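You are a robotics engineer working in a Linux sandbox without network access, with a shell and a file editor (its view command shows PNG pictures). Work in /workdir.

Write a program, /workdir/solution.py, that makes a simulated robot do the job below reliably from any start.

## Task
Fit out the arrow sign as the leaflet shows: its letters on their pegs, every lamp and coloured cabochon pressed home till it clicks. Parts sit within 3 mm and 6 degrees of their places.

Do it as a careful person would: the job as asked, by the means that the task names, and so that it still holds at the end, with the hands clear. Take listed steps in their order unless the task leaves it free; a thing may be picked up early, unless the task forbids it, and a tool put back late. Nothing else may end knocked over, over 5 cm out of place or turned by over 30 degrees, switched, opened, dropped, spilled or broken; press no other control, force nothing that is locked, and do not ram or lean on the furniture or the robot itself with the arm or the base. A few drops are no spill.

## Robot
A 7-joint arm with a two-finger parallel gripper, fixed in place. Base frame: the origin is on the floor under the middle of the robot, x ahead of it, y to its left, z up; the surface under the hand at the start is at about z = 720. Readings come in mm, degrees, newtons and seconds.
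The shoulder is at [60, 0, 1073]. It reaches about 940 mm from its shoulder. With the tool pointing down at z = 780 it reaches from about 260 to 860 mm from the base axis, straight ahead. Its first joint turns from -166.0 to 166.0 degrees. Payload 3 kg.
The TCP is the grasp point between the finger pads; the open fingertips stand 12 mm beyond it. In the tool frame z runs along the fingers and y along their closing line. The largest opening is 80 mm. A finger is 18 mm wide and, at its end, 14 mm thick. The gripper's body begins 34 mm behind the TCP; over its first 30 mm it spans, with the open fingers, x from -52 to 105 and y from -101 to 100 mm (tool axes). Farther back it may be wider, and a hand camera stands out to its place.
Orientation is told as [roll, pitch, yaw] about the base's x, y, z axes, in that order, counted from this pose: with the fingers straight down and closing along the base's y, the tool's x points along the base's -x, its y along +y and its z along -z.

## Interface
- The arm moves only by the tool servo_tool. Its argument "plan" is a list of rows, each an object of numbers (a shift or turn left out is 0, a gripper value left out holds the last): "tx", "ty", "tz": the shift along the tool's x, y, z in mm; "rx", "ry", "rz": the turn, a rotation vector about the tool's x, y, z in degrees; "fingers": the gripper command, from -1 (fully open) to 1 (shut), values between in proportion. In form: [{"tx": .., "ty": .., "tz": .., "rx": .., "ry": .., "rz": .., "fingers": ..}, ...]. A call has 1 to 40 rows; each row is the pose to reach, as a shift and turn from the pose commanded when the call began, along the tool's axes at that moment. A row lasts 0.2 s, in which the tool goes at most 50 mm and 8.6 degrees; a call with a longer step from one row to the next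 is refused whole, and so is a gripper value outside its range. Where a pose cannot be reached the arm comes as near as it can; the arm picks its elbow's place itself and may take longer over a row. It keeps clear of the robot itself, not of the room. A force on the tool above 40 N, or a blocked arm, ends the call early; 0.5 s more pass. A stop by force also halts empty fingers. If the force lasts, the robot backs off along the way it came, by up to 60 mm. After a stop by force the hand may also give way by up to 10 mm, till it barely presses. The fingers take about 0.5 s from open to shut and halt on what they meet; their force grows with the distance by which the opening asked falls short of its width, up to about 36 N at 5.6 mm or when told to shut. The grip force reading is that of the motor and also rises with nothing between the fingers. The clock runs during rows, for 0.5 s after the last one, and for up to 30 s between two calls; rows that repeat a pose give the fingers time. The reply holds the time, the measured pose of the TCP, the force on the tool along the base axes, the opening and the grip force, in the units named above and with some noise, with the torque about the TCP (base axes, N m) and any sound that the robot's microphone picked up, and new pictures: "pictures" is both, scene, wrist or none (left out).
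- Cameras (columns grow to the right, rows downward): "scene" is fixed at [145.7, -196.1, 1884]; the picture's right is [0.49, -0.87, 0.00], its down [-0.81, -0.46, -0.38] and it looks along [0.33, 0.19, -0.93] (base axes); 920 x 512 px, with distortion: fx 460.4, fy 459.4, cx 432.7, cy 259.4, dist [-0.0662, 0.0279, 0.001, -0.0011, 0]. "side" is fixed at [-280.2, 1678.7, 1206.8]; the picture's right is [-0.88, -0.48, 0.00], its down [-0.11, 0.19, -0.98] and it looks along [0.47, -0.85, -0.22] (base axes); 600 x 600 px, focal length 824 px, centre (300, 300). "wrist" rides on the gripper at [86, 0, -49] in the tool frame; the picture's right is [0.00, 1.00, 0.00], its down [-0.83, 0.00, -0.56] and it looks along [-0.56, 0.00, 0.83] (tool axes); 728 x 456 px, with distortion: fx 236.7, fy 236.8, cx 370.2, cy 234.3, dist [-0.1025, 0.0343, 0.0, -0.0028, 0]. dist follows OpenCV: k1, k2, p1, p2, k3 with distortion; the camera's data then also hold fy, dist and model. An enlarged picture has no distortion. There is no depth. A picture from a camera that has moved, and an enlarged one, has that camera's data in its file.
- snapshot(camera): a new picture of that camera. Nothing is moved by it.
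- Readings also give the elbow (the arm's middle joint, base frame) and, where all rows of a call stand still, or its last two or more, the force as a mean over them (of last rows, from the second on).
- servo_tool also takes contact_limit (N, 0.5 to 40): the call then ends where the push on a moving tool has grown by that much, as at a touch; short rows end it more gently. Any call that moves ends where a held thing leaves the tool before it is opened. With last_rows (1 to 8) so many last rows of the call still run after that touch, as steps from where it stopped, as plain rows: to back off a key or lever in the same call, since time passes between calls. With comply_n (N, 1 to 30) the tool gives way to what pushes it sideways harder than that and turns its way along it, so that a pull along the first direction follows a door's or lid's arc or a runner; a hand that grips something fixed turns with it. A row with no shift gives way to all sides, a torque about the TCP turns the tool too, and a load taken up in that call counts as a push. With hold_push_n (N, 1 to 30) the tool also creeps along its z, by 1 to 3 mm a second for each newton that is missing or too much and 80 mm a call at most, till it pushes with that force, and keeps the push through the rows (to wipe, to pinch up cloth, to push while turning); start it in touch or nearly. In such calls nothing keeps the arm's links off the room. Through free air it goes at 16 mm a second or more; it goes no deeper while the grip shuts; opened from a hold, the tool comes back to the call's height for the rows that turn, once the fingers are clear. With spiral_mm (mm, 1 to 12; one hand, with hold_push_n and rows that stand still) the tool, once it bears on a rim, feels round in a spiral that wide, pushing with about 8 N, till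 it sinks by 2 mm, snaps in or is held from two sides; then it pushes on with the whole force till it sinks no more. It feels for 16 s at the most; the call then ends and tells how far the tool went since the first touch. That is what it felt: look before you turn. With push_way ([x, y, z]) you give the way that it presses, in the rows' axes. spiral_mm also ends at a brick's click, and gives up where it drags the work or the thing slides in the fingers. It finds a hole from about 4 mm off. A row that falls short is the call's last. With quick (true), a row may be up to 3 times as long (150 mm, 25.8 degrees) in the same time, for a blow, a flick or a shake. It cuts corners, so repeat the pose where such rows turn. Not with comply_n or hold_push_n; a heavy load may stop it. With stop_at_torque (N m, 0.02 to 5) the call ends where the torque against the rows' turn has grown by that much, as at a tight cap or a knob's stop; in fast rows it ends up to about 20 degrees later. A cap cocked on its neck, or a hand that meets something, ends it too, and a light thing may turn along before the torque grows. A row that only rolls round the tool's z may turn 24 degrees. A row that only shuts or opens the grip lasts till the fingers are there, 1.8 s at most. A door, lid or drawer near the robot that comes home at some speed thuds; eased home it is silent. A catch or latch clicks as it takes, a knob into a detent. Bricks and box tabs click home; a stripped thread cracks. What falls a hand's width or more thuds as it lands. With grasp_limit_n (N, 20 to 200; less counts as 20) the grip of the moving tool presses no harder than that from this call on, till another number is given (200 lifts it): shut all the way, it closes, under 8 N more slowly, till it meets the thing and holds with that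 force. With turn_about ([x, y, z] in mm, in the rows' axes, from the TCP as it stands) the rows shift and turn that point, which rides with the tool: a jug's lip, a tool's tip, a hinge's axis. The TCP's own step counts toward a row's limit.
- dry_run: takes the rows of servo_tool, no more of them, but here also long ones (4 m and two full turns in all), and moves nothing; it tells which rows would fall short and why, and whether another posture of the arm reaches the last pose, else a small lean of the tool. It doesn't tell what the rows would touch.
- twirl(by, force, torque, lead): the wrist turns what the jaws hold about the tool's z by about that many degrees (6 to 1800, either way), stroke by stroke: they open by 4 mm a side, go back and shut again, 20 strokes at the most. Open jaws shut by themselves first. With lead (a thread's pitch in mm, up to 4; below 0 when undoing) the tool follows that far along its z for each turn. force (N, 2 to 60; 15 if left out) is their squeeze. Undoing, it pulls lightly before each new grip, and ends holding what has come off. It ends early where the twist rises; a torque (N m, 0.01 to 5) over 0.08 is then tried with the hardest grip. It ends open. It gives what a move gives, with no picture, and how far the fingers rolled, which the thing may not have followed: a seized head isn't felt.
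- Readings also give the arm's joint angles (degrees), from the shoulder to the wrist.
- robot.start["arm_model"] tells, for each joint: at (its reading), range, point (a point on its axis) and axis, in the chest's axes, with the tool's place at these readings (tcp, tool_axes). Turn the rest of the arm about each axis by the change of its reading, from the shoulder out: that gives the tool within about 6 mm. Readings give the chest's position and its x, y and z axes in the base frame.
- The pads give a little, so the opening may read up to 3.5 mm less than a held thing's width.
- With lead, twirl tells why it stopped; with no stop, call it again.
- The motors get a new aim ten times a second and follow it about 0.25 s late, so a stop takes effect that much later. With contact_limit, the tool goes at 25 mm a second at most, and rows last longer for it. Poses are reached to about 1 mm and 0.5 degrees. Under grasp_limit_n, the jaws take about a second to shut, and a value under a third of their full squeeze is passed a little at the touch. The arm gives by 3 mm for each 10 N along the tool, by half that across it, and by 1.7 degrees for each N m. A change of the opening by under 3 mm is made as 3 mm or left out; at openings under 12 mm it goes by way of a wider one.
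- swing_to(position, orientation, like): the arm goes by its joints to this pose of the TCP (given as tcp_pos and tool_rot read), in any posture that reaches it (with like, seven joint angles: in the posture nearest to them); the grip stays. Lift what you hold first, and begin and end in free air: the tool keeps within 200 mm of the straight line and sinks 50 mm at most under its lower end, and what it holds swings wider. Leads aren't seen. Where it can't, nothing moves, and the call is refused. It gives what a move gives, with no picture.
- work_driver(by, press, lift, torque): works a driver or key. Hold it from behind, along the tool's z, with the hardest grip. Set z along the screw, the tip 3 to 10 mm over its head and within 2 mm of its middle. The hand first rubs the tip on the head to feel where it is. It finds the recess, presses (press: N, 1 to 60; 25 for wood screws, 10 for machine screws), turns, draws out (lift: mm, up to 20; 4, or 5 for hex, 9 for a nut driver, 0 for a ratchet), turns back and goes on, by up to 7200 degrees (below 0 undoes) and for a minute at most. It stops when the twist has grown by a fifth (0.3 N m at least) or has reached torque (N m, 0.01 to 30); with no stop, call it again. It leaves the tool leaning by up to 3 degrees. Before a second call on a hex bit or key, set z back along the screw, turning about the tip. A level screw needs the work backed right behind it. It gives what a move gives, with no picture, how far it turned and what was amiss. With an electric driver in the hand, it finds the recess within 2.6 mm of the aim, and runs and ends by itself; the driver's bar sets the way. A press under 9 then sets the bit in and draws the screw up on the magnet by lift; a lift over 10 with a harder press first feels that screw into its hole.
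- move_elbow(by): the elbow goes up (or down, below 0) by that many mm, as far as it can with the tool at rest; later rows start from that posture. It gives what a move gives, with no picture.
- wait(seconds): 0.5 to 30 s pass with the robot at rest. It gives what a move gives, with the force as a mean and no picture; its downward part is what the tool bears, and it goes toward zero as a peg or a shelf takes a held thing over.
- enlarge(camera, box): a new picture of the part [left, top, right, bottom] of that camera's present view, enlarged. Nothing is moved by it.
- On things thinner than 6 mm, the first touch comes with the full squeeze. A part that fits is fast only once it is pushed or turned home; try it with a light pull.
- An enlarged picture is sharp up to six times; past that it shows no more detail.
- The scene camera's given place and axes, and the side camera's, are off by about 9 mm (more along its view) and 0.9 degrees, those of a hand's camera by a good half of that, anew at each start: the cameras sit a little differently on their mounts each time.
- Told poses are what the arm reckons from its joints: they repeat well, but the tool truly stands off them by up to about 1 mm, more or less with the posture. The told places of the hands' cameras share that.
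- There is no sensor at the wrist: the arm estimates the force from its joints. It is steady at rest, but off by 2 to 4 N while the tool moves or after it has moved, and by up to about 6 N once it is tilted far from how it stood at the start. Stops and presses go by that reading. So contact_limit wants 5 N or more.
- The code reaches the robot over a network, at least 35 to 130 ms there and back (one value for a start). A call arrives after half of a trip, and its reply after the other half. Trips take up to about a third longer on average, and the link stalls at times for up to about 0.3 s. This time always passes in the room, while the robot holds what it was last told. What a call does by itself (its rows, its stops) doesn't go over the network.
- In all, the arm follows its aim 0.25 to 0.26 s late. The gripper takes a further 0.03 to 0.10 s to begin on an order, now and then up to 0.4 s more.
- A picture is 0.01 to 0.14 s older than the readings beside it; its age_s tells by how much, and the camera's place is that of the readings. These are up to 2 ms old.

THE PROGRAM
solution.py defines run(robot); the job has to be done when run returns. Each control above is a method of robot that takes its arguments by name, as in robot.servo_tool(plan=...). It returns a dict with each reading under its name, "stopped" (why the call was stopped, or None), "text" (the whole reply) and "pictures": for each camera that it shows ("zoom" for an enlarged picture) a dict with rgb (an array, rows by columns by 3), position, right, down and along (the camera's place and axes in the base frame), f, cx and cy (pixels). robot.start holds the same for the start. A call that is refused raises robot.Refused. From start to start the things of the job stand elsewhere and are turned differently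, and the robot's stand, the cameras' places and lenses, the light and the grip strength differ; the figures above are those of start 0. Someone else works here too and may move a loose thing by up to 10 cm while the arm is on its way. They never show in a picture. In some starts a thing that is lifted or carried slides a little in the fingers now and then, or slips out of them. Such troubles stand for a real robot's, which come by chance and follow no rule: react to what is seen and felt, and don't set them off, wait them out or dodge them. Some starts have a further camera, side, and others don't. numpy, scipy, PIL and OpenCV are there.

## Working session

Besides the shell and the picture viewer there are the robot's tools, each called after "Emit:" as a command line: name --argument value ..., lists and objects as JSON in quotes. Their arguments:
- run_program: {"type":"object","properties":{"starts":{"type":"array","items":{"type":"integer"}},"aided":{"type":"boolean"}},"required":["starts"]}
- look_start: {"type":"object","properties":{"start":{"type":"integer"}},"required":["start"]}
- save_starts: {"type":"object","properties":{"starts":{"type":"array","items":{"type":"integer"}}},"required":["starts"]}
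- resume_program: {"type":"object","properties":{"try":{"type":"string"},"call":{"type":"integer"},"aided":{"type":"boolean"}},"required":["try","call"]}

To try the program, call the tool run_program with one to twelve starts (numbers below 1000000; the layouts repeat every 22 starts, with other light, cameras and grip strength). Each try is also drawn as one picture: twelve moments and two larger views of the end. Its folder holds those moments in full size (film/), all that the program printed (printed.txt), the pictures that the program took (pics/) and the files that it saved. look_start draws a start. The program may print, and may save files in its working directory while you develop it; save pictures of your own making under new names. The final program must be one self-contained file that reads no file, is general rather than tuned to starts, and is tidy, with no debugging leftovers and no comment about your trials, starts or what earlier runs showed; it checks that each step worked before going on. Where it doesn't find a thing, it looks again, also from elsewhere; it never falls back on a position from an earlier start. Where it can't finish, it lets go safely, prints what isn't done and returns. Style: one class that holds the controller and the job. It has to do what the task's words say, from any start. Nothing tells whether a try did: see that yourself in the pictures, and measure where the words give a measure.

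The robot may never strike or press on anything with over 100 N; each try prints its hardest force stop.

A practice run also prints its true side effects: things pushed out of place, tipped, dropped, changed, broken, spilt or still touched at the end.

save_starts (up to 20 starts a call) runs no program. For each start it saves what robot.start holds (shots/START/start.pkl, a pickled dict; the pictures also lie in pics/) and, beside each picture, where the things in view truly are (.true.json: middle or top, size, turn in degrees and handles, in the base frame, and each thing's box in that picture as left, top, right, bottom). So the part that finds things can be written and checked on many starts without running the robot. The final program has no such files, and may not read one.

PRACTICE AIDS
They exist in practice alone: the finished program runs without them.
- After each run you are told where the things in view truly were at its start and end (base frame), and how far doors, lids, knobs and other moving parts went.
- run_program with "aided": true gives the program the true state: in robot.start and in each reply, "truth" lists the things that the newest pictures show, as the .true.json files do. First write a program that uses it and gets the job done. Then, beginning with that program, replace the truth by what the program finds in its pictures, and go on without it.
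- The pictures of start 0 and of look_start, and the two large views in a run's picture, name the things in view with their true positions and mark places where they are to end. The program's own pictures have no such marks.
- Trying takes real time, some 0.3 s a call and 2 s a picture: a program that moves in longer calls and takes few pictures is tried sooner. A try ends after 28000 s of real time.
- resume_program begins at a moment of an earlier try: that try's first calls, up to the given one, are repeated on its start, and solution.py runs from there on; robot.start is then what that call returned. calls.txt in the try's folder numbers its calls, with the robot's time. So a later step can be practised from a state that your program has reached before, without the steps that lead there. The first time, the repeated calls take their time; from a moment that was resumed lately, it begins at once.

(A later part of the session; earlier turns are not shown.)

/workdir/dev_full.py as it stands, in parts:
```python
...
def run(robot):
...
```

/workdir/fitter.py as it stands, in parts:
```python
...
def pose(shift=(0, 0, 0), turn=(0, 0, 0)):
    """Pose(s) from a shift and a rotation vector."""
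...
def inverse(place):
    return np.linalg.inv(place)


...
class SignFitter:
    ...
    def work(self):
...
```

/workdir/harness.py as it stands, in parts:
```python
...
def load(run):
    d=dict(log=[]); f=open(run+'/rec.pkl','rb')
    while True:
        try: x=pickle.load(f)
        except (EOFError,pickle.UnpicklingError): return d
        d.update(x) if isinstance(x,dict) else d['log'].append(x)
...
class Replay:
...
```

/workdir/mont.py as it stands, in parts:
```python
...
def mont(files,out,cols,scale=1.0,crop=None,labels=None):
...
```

```bash
cd /workdir && ls runs | tail -30 && cat harness.py t_calls.py t_multi.py t_hand.py t_scan.py t_slip.py t_stats.py t_pic.py ed.py
```

```text
014_start0
014_start3
015_start0
016_start0
017_start0
018_start3
019_start3
020_start44
020_start45
020_start46
020_start47
020_start48
020_start49
020_start50
020_start51
020_start52
020_start53
021_start2
022_start54
022_start55
022_start56
022_start57
022_start58
022_start59
022_start60
022_start61
022_start62
022_start63
022_start64
022_start65
import pickle,time,traceback,sys,cv2,numpy as np
def pack(r):
    if isinstance(r,str): return r
    r=dict(r); r['pictures']={k:dict(p,rgb=cv2.imencode('.png',p['rgb'])[1]) for k,p in (r.get('pictures') or {}).items()}; return r
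class Rec:
    """records all replies for offline replay, as a stream"""
    def __init__(s,robot):
        s._r=robot; s.start=robot.start; s.Refused=robot.Refused; s.n=0; s.f=open('rec.pkl','wb'); s.save(start=pack(s.start))
    def __getattr__(s,k):
        def f(**kw):
            s.n+=1
            try: r=getattr(s._r,k)(**kw)
            except s.Refused as e: pickle.dump((k,kw,'REFUSED '+str(e)),s.f); raise
            pickle.dump((k,kw,pack(r)),s.f); return r
        return f
    def save(s,**extra): pickle.dump(extra,s.f); s.f.flush()
def load(run):
    d=dict(log=[]); f=open(run+'/rec.pkl','rb')
    while True:
        try: x=pickle.load(f)
        except (EOFError,pickle.UnpicklingError): return d
        d.update(x) if isinstance(x,dict) else d['log'].append(x)
def unpack(r):
    if isinstance(r,str): return r
    r=dict(r); r['pictures']={k:dict(p,rgb=cv2.imdecode(p['rgb'],1)) for k,p in r['pictures'].items()}; return r
class End(BaseException): pass
class Replay:
    class Refused(Exception): pass
    def __init__(s,run):
        s.d=load(run); s.start=unpack(s.d['start']); s.i=0
    def __getattr__(s,k):
        def f(**kw):
            if s.i>=len(s.d['log']): raise End('end')
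            k2,kw2,r=s.d['log'][s.i]
            if k2!=k: raise End(f'diverged at {s.i}: {k} vs {k2}')
            s.i+=1
            if isinstance(r,str): raise s.Refused(r)
            return unpack(r)
        return f
import sys,pickle,numpy as np
from harness import load; d=load(sys.argv[1])
for a in sys.argv[2:]:
  lo,hi=(a.split('-')+[a])[:2]
  for i in range(int(lo),int(hi)+1):
    k,kw,r=d['log'][i-1]
    if isinstance(r,str): print(i,k,{a:np.round(b,0).tolist() for a,b in kw.items()} if k=='swing_to' else '',r); continue
    if k=='enlarge': print(i,k,kw['box']); continue
    x=''
    if k=='servo_tool': x=f"{len(kw['plan'])}r {[round(v,1) for v in kw['plan'][-1].values()]}"
    print(i,k[:5],x,r['tcp_pos'],r['tool_rot'],'F',r['force'],'T',r['ft_torque'],'w',r['width'],'q',np.round(r['joint angles']).astype(int).tolist(),(r['stopped'] or '')[:50],r.get('heard',''))
from t_view import *
from harness import load
ims=[];cache={}
for a in sys.argv[4:]:
    run,i=a.split(':'); d=cache.get(run) or load(f'runs/{sys.argv[1]}_start{run}'); cache={run:d}
    ims.append(unpack(d['log'][int(i)-1][2])['pictures']['zoom']['rgb'][...,::-1].copy())
mont(ims,'v/a.png',int(sys.argv[2]),float(sys.argv[3]),labels=sys.argv[4:])
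from t_scan import *
def state_at(r,j,i):
    for k,kw,rep in r.d['log'][max(0,i-6):i]:
        if not isinstance(rep,str) and 'tcp_pos' in rep: j.read(rep)
    r.i=i-1; v=j.look(); return v,unpack(r.d['log'][i-1][2])['pictures']['zoom']['rgb']
def nominal(j,kind):
    """the exact grasp that fits the present tool pose best"""
    g=GRASPS[kind]; P=j.tool@inverse(g.tools); best=None
    seats=[s for s in j.seats if s.kind==kind]
    c=np.array([[np.linalg.norm((p-s.pose)[:2,3])+60*np.linalg.norm(p[:3,2]-UP)+(0 if e else 99)+3*d for p,e,d in zip(P,g.exact,g.doubts)] for s in seats])
    a,b=np.unravel_index(c.argmin(),c.shape); return P[b],seats[a]
def overlay(v,rgb,kind,T,marks=None,half=70,scale=3,gain=1.0):
    c=project(v,carried(T,np.vstack(SHAPES[kind].solids)))[0]; c=((c.min(0)+c.max(0))/2).round().astype(int); o=c-half
    M=np.array([[scale,0,-scale*o[0]],[0,scale,-scale*o[1]]],float)
    im=cv2.convertScaleAbs(cv2.warpAffine(rgb[...,::-1].copy(),M,(2*half*scale,)*2,flags=cv2.INTER_CUBIC),alpha=gain)
    bl=cv2.warpAffine(v.blind,M,im.shape[:2]); cv2.drawContours(im,cv2.findContours((bl>128).astype(np.uint8),cv2.RETR_LIST,cv2.CHAIN_APPROX_NONE)[0],-1,(255,128,0),1)
    for pts,h,s in SHAPES[kind].edges:
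        uv=(project(v,carried(T,pts))[0]-o)*scale
        if h: uv=cv2.convexHull(uv.astype(np.float32))[:,0]
        cv2.polylines(im,[np.round(uv*16).astype(np.int32)],True,(255,0,255),1,cv2.LINE_AA,4)
    if marks is not None:
        for p in (marks[:,5:]-o)*scale: cv2.circle(im,tuple(np.round(p).astype(int).tolist()),1,(255,255,0),-1)
    return im
if __name__=='__main__':
    r,j=job_of(sys.argv[1]); j.lay_out_seats(); ims=[]
    for a in sys.argv[2:]:
        i,kind=a.split(':'); v,rgb=state_at(r,j,int(i)); T,seat=nominal(j,kind)
        ims.append(overlay(v,rgb,kind,T,trace(v,kind,T,2.5)[0],*((72,3,1.3) if kind=='lamp' else (108,2))))
    mont(ims,'v/a.png',3,labels=sys.argv[2:])
from t_view import *
from harness import Replay
import time
def job_of(run):
    r=Replay(run); j=SignFitter(r); st=r.d['state']
    j.sign,j.rack,j.leaflet,j.mount_error=st['sign'],st['rack'],st['leaflet'],st['mount']; j.table=j.sign.pose[2,3]-30
    j.lay_out_seats()
    return r,j
def views_of(r,j):
    for i,(k,kw,rep) in enumerate(r.d['log']):
        if isinstance(rep,str): continue
        if 'tcp_pos' in rep: j.read(rep)
        if k=='enlarge' and kw['camera']=='wrist':
            r.i=i; yield i,j.look(),unpack(rep)['pictures']['zoom']['rgb']
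if __name__=='__main__':
  for run in sys.argv[1:]:
    r,j=job_of(run)
    for i,v,rgb in views_of(r,j):
        t=time.time(); seen=j.scan(v,j.on_table(150,50),500)
        print(i,'%.1fs'%(time.time()-t),[(p.kind[:2],*(inverse(j.sign.pose)@p.pose)[:2,3].round().astype(int).tolist(),round(float(p.score),2)) for p in seen if p.kind=='lamp'])
    print({k:len(j.loose(k)) for k in GRASPS})
import glob,re,sys,numpy as np
from harness import load
def nums(s): return [float(x) for x in re.findall(r'-?\d+\.?\d*(?:e-?\d+)?',s)]
for run in sorted(sum([glob.glob(f'runs/{a}_*') for a in sys.argv[1:]],[])):
    d=load(run); out=[]; gf=[]; first=False
    for l in open(run+'/log.txt'):
        w=l.split(); n=nums(l)
        if 'cost' in w: kind=w[1]
        if w[1]=='gripped':
            gf.append(d['log'][int(w[0])-1][2]['gripper_force']); first=True; wd=n[5]
        if 'hand' in w and first:
            first=False; out.append(f"{kind[0]}{n[4]:.0f}" if n[1]>0.45 else f"{kind[0]}?")
        if 'left' in w: out.append(kind[0]+'OUT')
    print(run[-2:],'F%.0f'%np.median(gf),' '.join(out))
import glob,re,sys,numpy as np,collections
S=collections.defaultdict(list)
def nums(s): return [float(x) for x in re.findall(r'-?\d+\.?\d*(?:e-?\d+)?',s)]
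for f in sorted(glob.glob(f'runs/{sys.argv[1]}_*/log.txt')):
    kind=None; first=False
    for l in open(f):
        w=l.split()
        if len(w)>2 and 'from' in w and 'cost' in w: kind={'L':'letter','O':'letter','T':'letter','lamp':'lamp'}.get(w[1],'cab'); first=True; lean=nums(l)[-1]; 
        rest=l.split(None,1)[1] if len(w)>1 else ''
        tag=f.split('start')[1].split('/')[0]+':'+w[0]
        if rest.startswith('in hand') and first: S[kind,'hand'].append((tag,nums(rest))); first=False
        for key in ('lowered','felt','pushed','sign','gripped','not seen','set down'):
            if rest.startswith(key): S[kind+('' if kind!='lamp' or key not in('lowered','felt','pushed') else 'A' if lean>0 else 'B'),key].append((tag,nums(rest),'True' in rest))
np.set_printoptions(precision=1,suppress=True,linewidth=200)
for k in sorted(S):
    v=S[k]; a=np.array([x[1] for x in v])
    if k[1]=='hand':
        print(k,len(v),'median',np.median(a,0),'mad',np.median(abs(a-np.median(a,0)),0),'min agrees',a[:,0].min())
        for t,n in v:
            if np.abs(n[1:4]).max()>2.5 or np.abs(n[4:]).max()>3.5 or n[0]<0.55: print('    ',t,n)
    elif k[1] in('lowered','felt'): print(k,len(v),'z',np.percentile(a[:,2],[0,10,30,50,70,90,100]),'stuck',(a[:,2]>5).sum(),'lateral',np.percentile(np.hypot(a[:,0],a[:,1]),[50,90,100]))
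    elif k[1]=='pushed': print(k,len(v),'Fz',np.percentile(a[:,2],[0,10,50,90,100]),'no click',sum(not x[2] for x in v))
    elif k[1]=='sign': print(k,len(v),'shift',np.percentile(np.hypot(a[:,2],a[:,3]),[50,90,100]))
    elif k[1]=='not seen': print(k,[(x[0],*x[1]) for x in v if x[1][1]>0.2],len(v))
from t_view import *
from harness import load; d=load(sys.argv[1]); ims=[]
ids=[int(a) for a in sys.argv[4:]]
for i in ids:
    ims.append(unpack(d['log'][i-1][2])['pictures']['zoom']['rgb'][...,::-1].copy())
mont(ims,'v/a.png',int(sys.argv[2]),float(sys.argv[3]),labels=ids)
def sub(path, old, new, count=1):
    s=open(path).read()
    assert s.count(old)>=1, (path, old)
    open(path,'w').write(s.replace(old,new,count))
def between(path,a,b,new):
    s=open(path).read(); i=s.index(a); j=s.index(b,i) if b else len(s)
    open(path,'w').write(s[:i]+new+s[j:])
A,B,C,D,E,F,G,Z=[f'/workdir/src/{n}.py' for n in ('a_geometry','b_kit','c_vision','d_arm','e_job','f_plan','g_handle','z_run')]
```

```bash
cd /workdir && for s in 58 61 63; do echo == $s; grep -n -B3 -A40 -m1 'SETBACK' runs/022_start$s/log.txt | cut -c1-150 | grep -v -E 'sign |seen |pushed' | head -10; grep -E 'SETBACK|forgotten|cost' runs/022_start$s/log.txt | tail -22 | cut -c1-120; done; ls runs/022_start58
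```

```text
== 58
4-12 rack 0.953125 [-139.2    5.   -12. ]
5-54 L [-10.   0.] from [-254.  225.] direct cost 0.9 doubt 0.4 [-10, -10]
7:59 SETBACK the L is not where it was
8-67 forgotten L [731. 409. 721.]
9-67 O [56.  0.] from [-333.  -53.] direct cost 0.1 doubt 0.0 [0, 0]
11-72   gripped [ 0.2 -0.3  0.8] 49.5 49.0 [1.  0.3 0.1]
12-77   in hand 0.64 [ 1.6  0.6 -0.8] [ 0.4  0.3 -0.5]
14-79   lowered [-0.5 -0.2  9.6] False 49.0
15-80   spiral stopped in row 3: it sank and bears again, or is held from two sides; the commanded pose is now the measured one [ 0.  1. -1.]
16-80   felt [-0.8 -0.5  0.5] False 49.0
321 lamp [  0. -70.] from [-318.  -31.] direct cost 1.1 doubt 0.0 [-25, 63]
346 lamp [ 89. -70.] from [ -51. -166.] DETOUR cost 8.0 doubt 1.0 [20, 20]
365 lamp [ 89. -70.] from [-302.  -65.] direct cost 3.2 doubt 0.0 [45, -43]
393 lamp [178. -70.] from [ -19. -175.] DETOUR cost 7.7 doubt 1.5 [40, 40]
414 lamp [178. -70.] from [-291.   76.] direct cost 1.9 doubt 0.0 [-30, 58]
441 lamp [337.   0.] from [  80. -165.] DETOUR cost 7.6 doubt 1.0 [-30, -30]
465 lamp [337.   0.] from [-292.  -57.] direct cost 1.0 doubt 0.0 [35, -53]
490 red [-0. 70.] from [635. -45.] direct cost 0.1 doubt 0.0 [0, 0]
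521 red [178. -70.] from [381.  90.] direct cost 0.9 doubt 0.0 [20, 20]
547 red [337.   0.] from [459. 130.] direct cost 0.1 doubt 0.0 [0, 0]
578 yellow [89. 70.] from [367. 213.] direct cost 0.1 doubt 0.0 [0, 0]
604 yellow [263.  -0.] from [249. 210.] direct cost 0.1 doubt 0.0 [0, 0]
629 yellow [ 89. -70.] from [ 319. -147.] direct cost 1.3 doubt 0.0 [25, 25]
640 SETBACK the yellow left the fingers
646 yellow [ 89. -70.] from [ 319. -133.] direct cost 1.1 doubt 0.0 [20, 20]
671 green [178.  70.] from [545. 124.] direct cost 0.1 doubt 0.0 [0, 0]
702 green [  0. -70.] from [560.  32.] direct cost 0.2 doubt 0.0 [10, 10]
713 SETBACK the green left the fingers
733 SETBACK no green is within reach
750 SETBACK no green is within reach
767 SETBACK no green is within reach
784 SETBACK no green is within reach
== 61
89-385 red [ 0. 70.] from [ 614. -131.] direct cost 0.1 doubt 0.0 [0, 0]
91-392   gripped [ 0.5 -0.5 -0.4] 43.5 42.6 [ 1.7  0.6 -0.7]
92:394 SETBACK the red left the fingers
93-400 red [178. -70.] from [ 612. -132.] direct cost 0.1 doubt 0.0 [5, 5]
95-406   gripped [-0.1 -0.1 -0.9] 43.5 41.2 [ 0.8 -1.8  0.5]
96-411   in hand 0.17 [0.5 0.1 1.2] [-0.1  0.8 -0. ]
98-419   lowered [-0.1 -0.9 14.4] True 40.6
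99-420   spiral stopped in row 3: it sank and bears again, or is held from two sides; the commanded pose is now the measured one [ 1. -1.  1.]
100-420   felt [-0.2 -1.  14.4] True 40.6
102-424 red [337.   0.] from [561.   4.] direct cost 0.0 doubt 0.0 [0, 0]
116 O [188.   0.] from [  64. -150.] direct cost 3.4 doubt 0.0 [15, 15]
137 lamp [ 0. 70.] from [-232.   61.] direct cost 1.0 doubt 0.0 [35, -53]
159 lamp [89. 70.] from [-346.  163.] direct cost 1.4 doubt 0.0 [-30, 58]
186 lamp [178.  70.] from [128. 155.] direct cost 1.6 doubt 0.0 [35, -53]
215 lamp [263.   0.] from [-85. 164.] direct cost 2.9 doubt 0.0 [-30, 58]
241 lamp [  0. -70.] from [-225.  -73.] direct cost 5.1 doubt 0.0 [-20, 68]
265 lamp [ 89. -70.] from [-151. -160.] direct cost 6.7 doubt 0.0 [-30, 58]
294 lamp [178. -70.] from [137. 231.] DETOUR cost 6.8 doubt 1.0 [20, 20]
314 lamp [178. -70.] from [-319.   70.] direct cost 1.5 doubt 0.0 [40, -48]
339 lamp [337.   0.] from [-64. -47.] DETOUR cost 9.7 doubt 2.5 [30, 30]
358 lamp [337.   0.] from [-273.  195.] direct cost 1.0 doubt 0.0 [40, -48]
385 red [ 0. 70.] from [ 614. -131.] direct cost 0.1 doubt 0.0 [0, 0]
394 SETBACK the red left the fingers
400 red [178. -70.] from [ 612. -132.] direct cost 0.1 doubt 0.0 [5, 5]
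424 red [337.   0.] from [561.   4.] direct cost 0.0 doubt 0.0 [0, 0]
458 SETBACK the red does not go in
471 red [ 0. 70.] from [361. 129.] direct cost 0.1 doubt 0.0 [0, 0]
483 SETBACK the red left the fingers
487 red [337.   0.] from [-269.  197.] direct cost 0.1 doubt 0.0 [0, 0]
532 SETBACK no red is within reach
551 SETBACK no red is within reach
568 SETBACK no red is within reach
== 63
72-300   set down 0.2 37.6
73-305 lamp [ 89. -70.] from [-208.  -60.] direct cost 2.6 doubt 0.0 [50, -38]
75:312 SETBACK the fingers met something
76-316 rack 0.6915887850467289 [-133.3    8.4  -12. ]
77-318 lamp [178. -70.] from [-208.  -60.] direct cost 1.9 doubt 0.0 [-30, 58]
79-326   gripped [-0.2  0.4  0.4] 20.5 19.4 [-2.5  1.3 -0.3]
81-336   lowered [-0.7  0.1  3. ] False 19.4
83-343 lamp [337.  -0.] from [-162.  267.] DETOUR cost 5.0 doubt 1.0 [-10, -10]
85-352   gripped [ 0.5  0.5 -0.7] 38.5 37.6 [-0.1 -0.3  0.9]
86-357   set down 0.4 37.6
248 forgotten lamp [200. 500. 731.]
248 lamp [263.  -0.] from [ 95. 181.] DETOUR cost 5.1 doubt 0.3 [-10, -10]
267 lamp [  0. -70.] from [-208.  -57.] direct cost 1.3 doubt 0.0 [-30, 58]
289 lamp [ 89. -70.] from [ 60. 182.] DETOUR cost 6.6 doubt 1.0 [5, 5]
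305 lamp [ 89. -70.] from [-208.  -60.] direct cost 2.6 doubt 0.0 [50, -38]
312 SETBACK the fingers met something
318 lamp [178. -70.] from [-208.  -60.] direct cost 1.9 doubt 0.0 [-30, 58]
343 lamp [337.  -0.] from [-162.  267.] DETOUR cost 5.0 doubt 1.0 [-10, -10]
362 lamp [337.  -0.] from [-279.  -58.] direct cost 0.9 doubt 0.0 [40, -48]
391 lamp [263.  -0.] from [-250.    0.] direct cost 3.7 doubt 0.0 [30, -58]
421 SETBACK the lamp does not go in
434 lamp [ 89. -70.] from [-278.  -57.] direct cost 2.8 doubt 0.0 [45, -43]
458 lamp [263.  -0.] from [ 147. -175.] DETOUR cost 5.9 doubt 0.2 [20, 20]
475 lamp [263.  -0.] from [-278.  -65.] direct cost 1.8 doubt 0.0 [45, -43]
501 red [ 0. 70.] from [660. -99.] direct cost 0.0 doubt 0.0 [0, 0]
533 red [178. -70.] from [519. -75.] direct cost 0.1 doubt 0.0 [0, 0]
567 red [337.  -0.] from [591. -96.] direct cost 0.0 doubt 0.0 [0, 0]
577 SETBACK the red left the fingers
596 SETBACK no red is within reach
615 SETBACK no red is within reach
632 SETBACK no red is within reach
649 SETBACK no red is within reach
calls.txt
film
film.png
log.txt
pics
printed.txt
rec.pkl
solution.py
```

```bash
cd /workdir && python - <<'E'
from harness import load
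for s in (57,):
    d=load(f'runs/022_start{s}')
    for i,(k,kw,r) in enumerate(d['log'],1):
        if not isinstance(r,str) and r.get('stopped') and 'contact_limit' not in kw and 'spiral_mm' not in kw: print(s,i,k,r['stopped'][:150])
E
cat runs/022_start57/printed.txt | tail; cat t_view.py mont.py
```

```text
filled 20 real 1658 cpu 101 mem 398
import sys,pickle
from fitter import *
from harness import unpack
from t_sign import draw
from mont import mont
def zooms(run):
    d=pickle.load(open(run+'/rec.pkl','rb')); out=[]
    for i,(k,kw,r) in enumerate(d['log']):
        if k=='enlarge' and not isinstance(r,str) and kw['camera']=='wrist':
            p=unpack(r)['pictures']['zoom']; v=view_of(p); v.eye=v.told_eye@d['state']['mount']; out.append((i,v,p['rgb']))
    return d,out
if __name__=='__main__':
    d,Z=zooms(sys.argv[1]); st=d['state']
    things=[(t.kind,t.pose) for t in [st['sign'],st['rack']]+st['parts'] if t]
    a,b=int(sys.argv[2]),int(sys.argv[3])
    print(len(Z),[z[0] for z in Z],Z[0][2].shape,Z[0][1].f)
    mont([draw(v,rgb,things) for i,v,rgb in Z[a:b]],'v/a.png',2,float(sys.argv[4]) if len(sys.argv)>4 else 1.0,labels=[z[0] for z in Z[a:b]])
import sys,cv2,numpy as np
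def mont(files,out,cols,scale=1.0,crop=None,labels=None):
    ims=[]
    for i,f in enumerate(files):
        im=cv2.imread(f) if isinstance(f,str) else f
        if crop: im=im[crop[1]:crop[3],crop[0]:crop[2]]
        im=cv2.resize(im,None,fx=scale,fy=scale,interpolation=cv2.INTER_CUBIC if scale>1 else cv2.INTER_AREA)
        if labels: cv2.putText(im,str(labels[i]),(4,18),0,0.6,(0,255,255),2)
        ims.append(im)
    h=max(i.shape[0] for i in ims); w=max(i.shape[1] for i in ims)
    rows=(len(ims)+cols-1)//cols
    M=np.zeros((rows*h,cols*w,3),np.uint8)
    for k,im in enumerate(ims):
        M[(k//cols)*h:(k//cols)*h+im.shape[0],(k%cols)*w:(k%cols)*w+im.shape[1]]=im
    cv2.imwrite(out,M)
```

```bash
cd /workdir && python - <<'E'
from harness import load
d=load('runs/022_start57')
for i,(k,kw,r) in enumerate(d['log'],1):
    if not isinstance(r,str) and r.get('stopped') and ('40' in r['stopped'] or 'force' in r['stopped']) and 'limit' not in r['stopped']: print(i,k,r['stopped'][:200], r['force'])
import collections
print(collections.Counter(r['stopped'][:20]+'..'+r['stopped'][18:70] for k,kw,r in d['log'] if not isinstance(r,str) and r.get('stopped')).most_common(8))
E
grep -n -i 'force' runs/022_start57/calls.txt | head -5; grep SETBACK runs/022_start57/log.txt; tail -5 runs/022_start57/calls.txt | cut -c1-200
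```

```text
75 servo_tool stopped in row 11: the force on the tool changed by as much as was asked; the commanded pose now lies on the row's line, as far along as the tool got [0.7, -2.2, 0.4]
98 servo_tool stopped in row 9: the force on the tool changed by as much as was asked; the commanded pose now lies on the row's line, as far along as the tool got [-0.8, -0.5, -0.9]
157 servo_tool stopped in row 15: the force on the tool changed by as much as was asked; the commanded pose now lies on the row's line, as far along as the tool got [-5.7, 2.7, 3.4]
208 servo_tool stopped in row 15: the force on the tool changed by as much as was asked; the commanded pose now lies on the row's line, as far along as the tool got [-0.4, 1.2, 3.1]
236 servo_tool stopped in row 16: the force on the tool changed by as much as was asked; the commanded pose now lies on the row's line, as far along as the tool got [-4.0, 1.8, 4.3]
282 servo_tool stopped in row 16: the force on the tool changed by as much as was asked; the commanded pose now lies on the row's line, as far along as the tool got [-0.6, 0.1, 0.3]
326 servo_tool stopped in row 16: the force on the tool changed by as much as was asked; the commanded pose now lies on the row's line, as far along as the tool got [1.9, -1.6, -0.4]
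446 servo_tool stopped in row 13: the force on the tool changed by as much as was asked; the commanded pose now lies on the row's line, as far along as the tool got [-1.2, -2.6, -0.8]
477 servo_tool stopped in row 8: the force on the tool changed by as much as was asked; the commanded pose now lies on the row's line, as far along as the tool got [0.0, -2.1, 1.4]
528 servo_tool stopped in row 13: the force on the tool changed by as much as was asked; the commanded pose now lies on the row's line, as far along as the tool got [-0.2, -3.6, -0.7]
556 servo_tool stopped in row 12: the force on the tool changed by as much as was asked; the commanded pose now lies on the row's line, as far along as the tool got [-0.6, -1.4, 0.2]
586 servo_tool stopped in row 13: the force on the tool changed by as much as was asked; the commanded pose now lies on the row's line, as far along as the tool got [1.2, -0.9, -0.7]
617 servo_tool stopped in row 13: the force on the tool changed by as much as was asked; the commanded pose now lies on the row's line, as far along as the tool got [1.1, -2.0, -0.8]
646 servo_tool stopped in row 9: the force on the tool changed by as much as was asked; the commanded pose now lies on the row's line, as far along as the tool got [-0.3, -1.7, 0.9]
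676 servo_tool stopped in row 13: the force on the tool changed by as much as was asked; the commanded pose now lies on the row's line, as far along as the tool got [-1.5, -2.1, 1.1]
[('stopped in row 13: t.. the force on the tool changed by as much as was ask', 5), ('stopped in row 3: it..it sank and bears again, or is held from two sides; ', 3), ('stopped in row 16: t.. the force on the tool changed by as much as was ask', 3), ('stopped in row 9: th..the force on the tool changed by as much as was aske', 2), ('stopped in row 15: t.. the force on the tool changed by as much as was ask', 2), ('stopped in row 11: t.. the force on the tool changed by as much as was ask', 1), ('stopped in row 9: th..the force on the tool passed its limit at 40 N (the ', 1), ('stopped in row 8: th..the force on the tool changed by as much as was aske', 1)]
681 1042.3 s servo_tool
682 1043.1 s servo_tool
683 1044.3 s servo_tool
684 1045.3 s servo_tool
685 1047.2 s swing_to
```

```bash
cd /workdir && python - <<'E'
from harness import load
d=load('runs/022_start57')
for i,(k,kw,r) in enumerate(d['log'],1):
    if not isinstance(r,str) and r.get('stopped') and 'passed its limit' in r['stopped']: print(i,k,{a:b for a,b in kw.items() if a!='plan'},r['stopped'][:400], r['force']); I=i
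import subprocess
print(subprocess.run(f'python t_calls.py runs/022_start57 {I-5}-{I+4} | cut -c1-230; awk \'$1>={I-12} && $1<={I+12}\' runs/022_start57/log.txt',shell=True,capture_output=True,text=True).stdout)
E
```

```text
254 servo_tool {'contact_limit': 7.0} stopped in row 9: the force on the tool passed its limit at 40 N (the readings are from after the stop); the commanded pose is now the measured one [0.6, -2.3, 1.4]
249 swing  [342.3, 787.5, 826.8] [-0.2, -25.2, 94.2] F [0.7, -2.3, -1.0] T [0.4, 0.17, -0.08] w 79.5 q [65, 63, 7, 64, 10, 31, -35]  
250 enlarge [206, 57, 551, 273]
251 servo 2r [20.4, -0.8, 43.3, 0.2, 0.2, 0.8, 0.3] [343.5, 787.0, 779.2] [0.4, -25.1, 92.9] F [1.7, -3.1, -0.6] T [0.27, 0.15, -0.04] w 29.8 q [65, 69, 7, 60, 10, 29, -34]  
252 servo 1r [-0.4, 0.2, 0.4, 0.0, 0.0, 0.0] [343.6, 787.9, 779.1] [0.4, -25.0, 93.0] F [1.4, -2.3, -0.2] T [0.24, 0.12, -0.15] w 29.8 q [65, 69, 7, 59, 10, 30, -34]  
253 servo 1r [0.4, 0.4, -0.0, 0.0, 0.0, 0.0] [343.4, 787.4, 779.1] [0.3, -25.1, 92.9] F [1.1, -1.0, -0.2] T [0.1, 0.18, -0.16] w 29.8 q [65, 69, 7, 60, 10, 29, -34]  
254 servo 9r [17.9, -0.2, 38.2, 0.0, 0.0, 0.0] [343.2, 786.7, 735.6] [0.3, -25.1, 93.0] F [0.6, -2.3, 1.4] T [0.15, 0.11, -0.08] w 29.5 q [65, 76, 7, 54, 9, 29, -35] stopped in row 9: the force on the tool passed its 
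255 servo 1r [0.0, 0.0, 0.0, 0.0, 0.0, 0.0, 1.0] [343.3, 786.6, 735.6] [0.3, -25.1, 93.0] F [1.4, -1.9, 1.1] T [0.06, 0.19, -0.12] w 19.8 q [65, 76, 7, 54, 9, 29, -35]  
256 servo 3r [-5.1, 0.1, -10.9, 0.0, 0.0, 0.0] [342.9, 786.9, 747.8] [0.3, -25.0, 93.0] F [0.5, 0.9, -0.1] T [0.02, 0.06, -0.12] w 19.8 q [65, 74, 7, 56, 9, 29, -34]  
257 servo 4r [-33.0, 0.4, -70.7, 0.0, 0.0, 0.0] [343.6, 786.3, 825.5] [0.4, -25.0, 93.0] F [2.3, -0.3, -1.4] T [0.17, 0.33, 0.02] w 19.8 q [64, 63, 7, 64, 9, 31, -33]  
258 swing  [182.8, 639.1, 827.1] [0.1, -25.0, 59.9] F [0.5, -0.8, -0.7] T [0.14, 0.06, -0.15] w 19.8 q [94, 35, -15, 120, -12, 4, 35]  
246 lamp [ -0. -70.] from [-298.  233.] DETOUR cost 4.6 doubt 0.0 [-25, -25]
250   seen [-0.2 -0.3  0.1] [ 0.3 -0.   0.7] room 6.0
255   gripped [1.3 0.1 0.9] 20.5 19.8 [ 1.4 -1.9  1.1]
260   set down -0.4 19.8
265 lamp [ -0. -70.] from [-310.   10.] direct cost 1.2 doubt 0.0 [-30, 58]
```

```bash
cd /workdir && cat > t_replay.py <<'E'
import sys,pickle
import fitter; from fitter import *
from harness import Replay,End
fitter.log=lambda *a:None
r=Replay(sys.argv[1]); j=SignFitter(r)
try: j.work()
except (End,Setback) as e: print(e)
for p in j.parts:
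    if not p.seat: print(p.kind,p.pose[:3,3].round(),(inverse(j.sign.pose)@p.pose)[:3,3].round(),p.pose[:3,2].round(2),round(p.score,2),p.blur)
del j.robot
pickle.dump(vars(j),open(sys.argv[1]+'/state.pkl','wb'))
E
nproc; for s in 58 61 63; do (OMP_NUM_THREADS=1 python t_replay.py runs/022_start$s > /tmp/rp$s.txt 2>&1 &) ; done; sleep 200; tail /tmp/rp*.txt
```

```text
2
==> /tmp/rp58.txt <==

==> /tmp/rp61.txt <==
a red could not be fitted
yellow [ 664. -303.  720.] [208. 208. -30.] [-0. -0.  1.] 0.72 0.6358521273746589
yellow [ 645. -572.  720.] [478. 190. -30.] [-0.  0.  1.] 0.79 0.6350098032553956
green [ 498. -525.  720.] [430.  43. -30.] [ 0. -0.  1.] 0.72 0.6369272720063657
green [ 491. -764.  720.] [669.  36. -30.] [ 0. -0.  1.] 0.77 0.6367669880980867
yellow [ 314. -504.  720.] [ 410. -141.  -30.] [-0. -0.  1.] 0.72 0.6336813747747935
red [ 581. -463.  742.] [368. 126.  -8.] [-0.89  0.45  0.  ] 0.37 0.5691762164141859

==> /tmp/rp63.txt <==
a red could not be fitted
yellow [680. 404. 721.] [201. 211. -30.] [0. 0. 1.] 0.81 0.6307175733311369
yellow [837. 152. 721.] [489. 143. -30.] [ 0. -0.  1.] 0.7 0.631292992084449
green [724.  79. 721.] [460.  11. -30.] [-0. -0.  1.] 0.73 0.6921224363385313
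green [739. 237. 721.] [360. 134. -30.] [-0.  0.  1.] 0.78 0.6328757659943188
yellow [623.  32. 721.] [423. -93. -30.] [-0.  0.  1.] 0.79 0.6801542633369532
red [791. 101. 743.] [493.  74.  -8.] [-0.9  -0.44  0.  ] 0.6 0.5706568390811864
```

```bash
cd /workdir && ls runs/022_start58/film runs/022_start58/pics | head -30; python - <<'E'
from mont import mont
import glob
fs=[sorted(glob.glob(f'runs/022_start{s}/film/*'))[-1] for s in (58,61,63)]
print(fs)
E
```

```text
runs/022_start58/film:
00_0s.png
01_38s.png
02_87s.png
03_127s.png
04_180s.png
05_285s.png
06_407s.png
07_630s.png
08_743s.png
09_871s.png
10_1076s.png
11_1199s.png

runs/022_start58/pics:
000_scene.json
000_scene.png
000_side.json
000_side.png
000_wrist.json
000_wrist.png
002_zoom.json
002_zoom.png
004_zoom.json
004_zoom.png
007_zoom.json
007_zoom.png
009_zoom.json
009_zoom.png
012_zoom.json
['runs/022_start58/film/11_1199s.png', 'runs/022_start61/film/11_906s.png', 'runs/022_start63/film/11_1033s.png']
```

```bash
cd /workdir && cat /tmp/rp58.txt; python - <<'E'
from harness import load
for s in (58,61,63):
    d=load(f'runs/022_start{s}')
    print(s,[(i,kw['box']) for i,(k,kw,r) in enumerate(d['log'],1) if k=='enlarge'][-12:])
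E
python - <<'E'
from mont import mont
import glob
fs=[sorted(glob.glob(f'runs/022_start{s}/film/*'))[-1] for s in (58,61,63)]
mont(fs,'v/a.png',2,0.9)
E
```

```text
58 [(761, [0, 0, 728, 456]), (763, [0, 0, 728, 456]), (765, [0, 0, 728, 456]), (767, [0, 0, 728, 456]), (770, [106, 9, 635, 340]), (772, [0, 0, 728, 456]), (774, [0, 0, 728, 456]), (776, [0, 0, 728, 456]), (778, [0, 0, 728, 456]), (780, [0, 0, 728, 456]), (782, [0, 0, 728, 456]), (784, [0, 0, 728, 456])]
61 [(545, [0, 0, 728, 456]), (547, [0, 0, 728, 456]), (549, [0, 0, 728, 456]), (551, [0, 0, 728, 456]), (554, [110, 10, 631, 336]), (556, [0, 0, 728, 456]), (558, [0, 0, 728, 456]), (560, [0, 0, 728, 456]), (562, [0, 0, 728, 456]), (564, [0, 0, 728, 456]), (566, [0, 0, 728, 456]), (568, [0, 0, 728, 456])]
63 [(626, [0, 0, 728, 456]), (628, [0, 0, 728, 456]), (630, [0, 0, 728, 456]), (632, [0, 0, 728, 456]), (635, [118, 20, 621, 335]), (637, [0, 0, 728, 456]), (639, [0, 0, 728, 456]), (641, [0, 0, 728, 456]), (643, [0, 0, 728, 456]), (645, [0, 0, 728, 456]), (647, [0, 0, 728, 456]), (649, [0, 0, 728, 456])]
```

View /workdir/v/a.png

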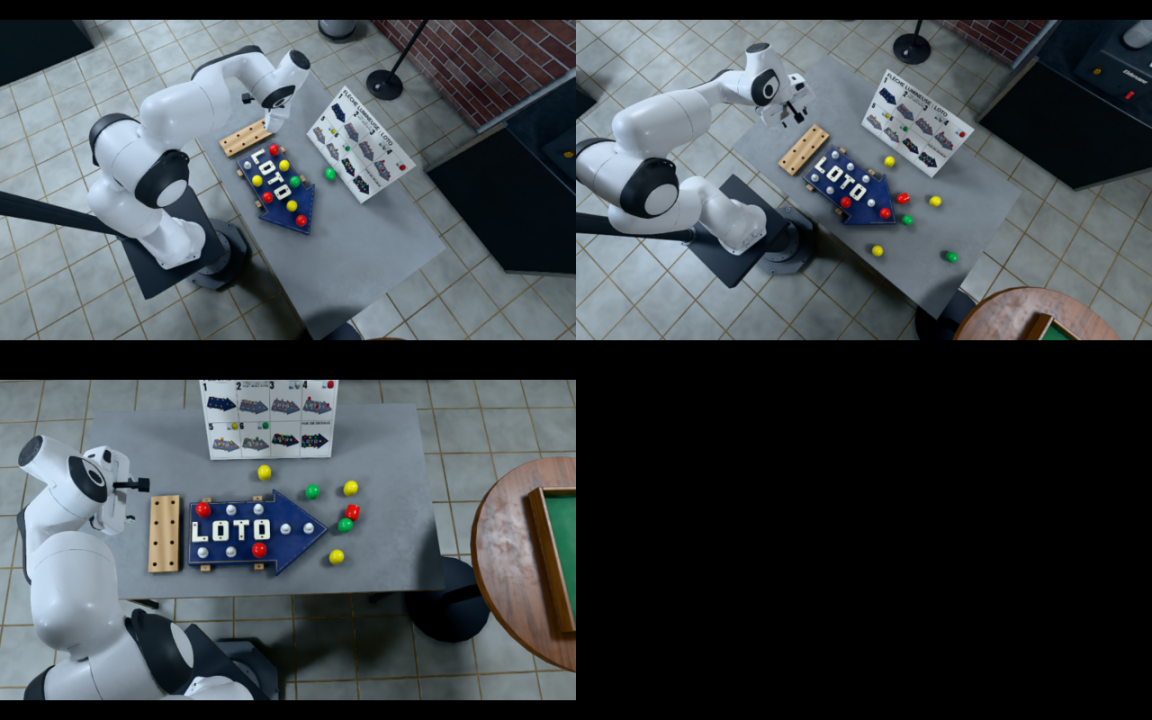

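```bash
cd /workdir && cat /tmp/rp58.txt; python t_slip.py 020 022
```

```text
a green could not be fitted
green [751. -51. 743.] [206. 247.  -8.] [-0.52 -0.86  0.  ] 0.67 0.5717740644883024
44 F44 L-0 T-0 O-1 O-0 r2 r0 r? y1 y1 y0 g1 g1
45 F34 L-1 O1 T1 O-0 r1 r2 r2 y-0 y0 y-0 g1 gOUT g1
46 F42 L0 O0 T0 O0 r1 r1 r0 y0 y-0 y0 g1 g0
47 F42 L-0 O-0 T-0 O0 r0 r-0 r0 y0 y0 y-0 g0 g1
48 F40 L-0 OOUT O1 O-1 T-0 r-1 r2 r1 y0 y1 y1 g-0 g0
49 F36 L0 O0 T-1 O0 r1 r-0 r2 y1 y0 y0 g0 g-1
50 F41 L-1 O-1 T-0 O-1 r0 r-0 r1 y-0 y-0 y-0 g0 g-0
51 F38 L1 O-0 T-0 O0 r1 r1 r1 y0 y0 y0 g1 g1
52 F43 O-0 O0 L0 T0 r2 r0 r1 y0 y0 y0 g1 g1
53 F36 L-0 O0 T0 O-1 r1 r1 r1 y1 y1 y0 g1 g1
54 F32 L-0 O-0 T-0 O-0 r-0 r-1 r0 y-1 y-0 y0 g-1 g2
55 F41 L0 O-1 T-0 O0 r0 r1 r-1 y0 y-1 y0 g0 g-0
56 F42 L0 O-0 T1 O0 r-0 r1 r1 y-0 y-0 y-1 g0 g-1
57 F32 L-1 O0 T-1 O-0 r0 r1 r-1 y-1 y-0 y-2 g0 g-1
58 F36 O-1 T-1 O1 L-0 r0 r1 r1 y0 y1 yOUT y-0 g-0 gOUT
59 F37 L-0 O-0 T-0 O-1 r0 r2 r0 y0 y0 y0 g-1 g0
60 F35 L-0 O-1 T-1 O3 r0 r0 r-0 y0 y-0 y2 gOUT g-0 g-0
61 F36 L-0 O-0 T-1 O-0 rOUT r? r? rOUT r2
62 F36 L-0 O-1 T-0 O-0 r1 r1 r-0 y0 y1 y-0 g-0 g0
63 F43 L-0 O3 T-0 O5 r1 r2 rOUT
64 F42 L0 O-0 T-1 O-1 r0 r0 r0 y0 y-0 y-0 g0 g-0
65 F41 L0 O1 T0 O-1 r1 r1 r-1 y1 y-0 y0 g1 g0
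```

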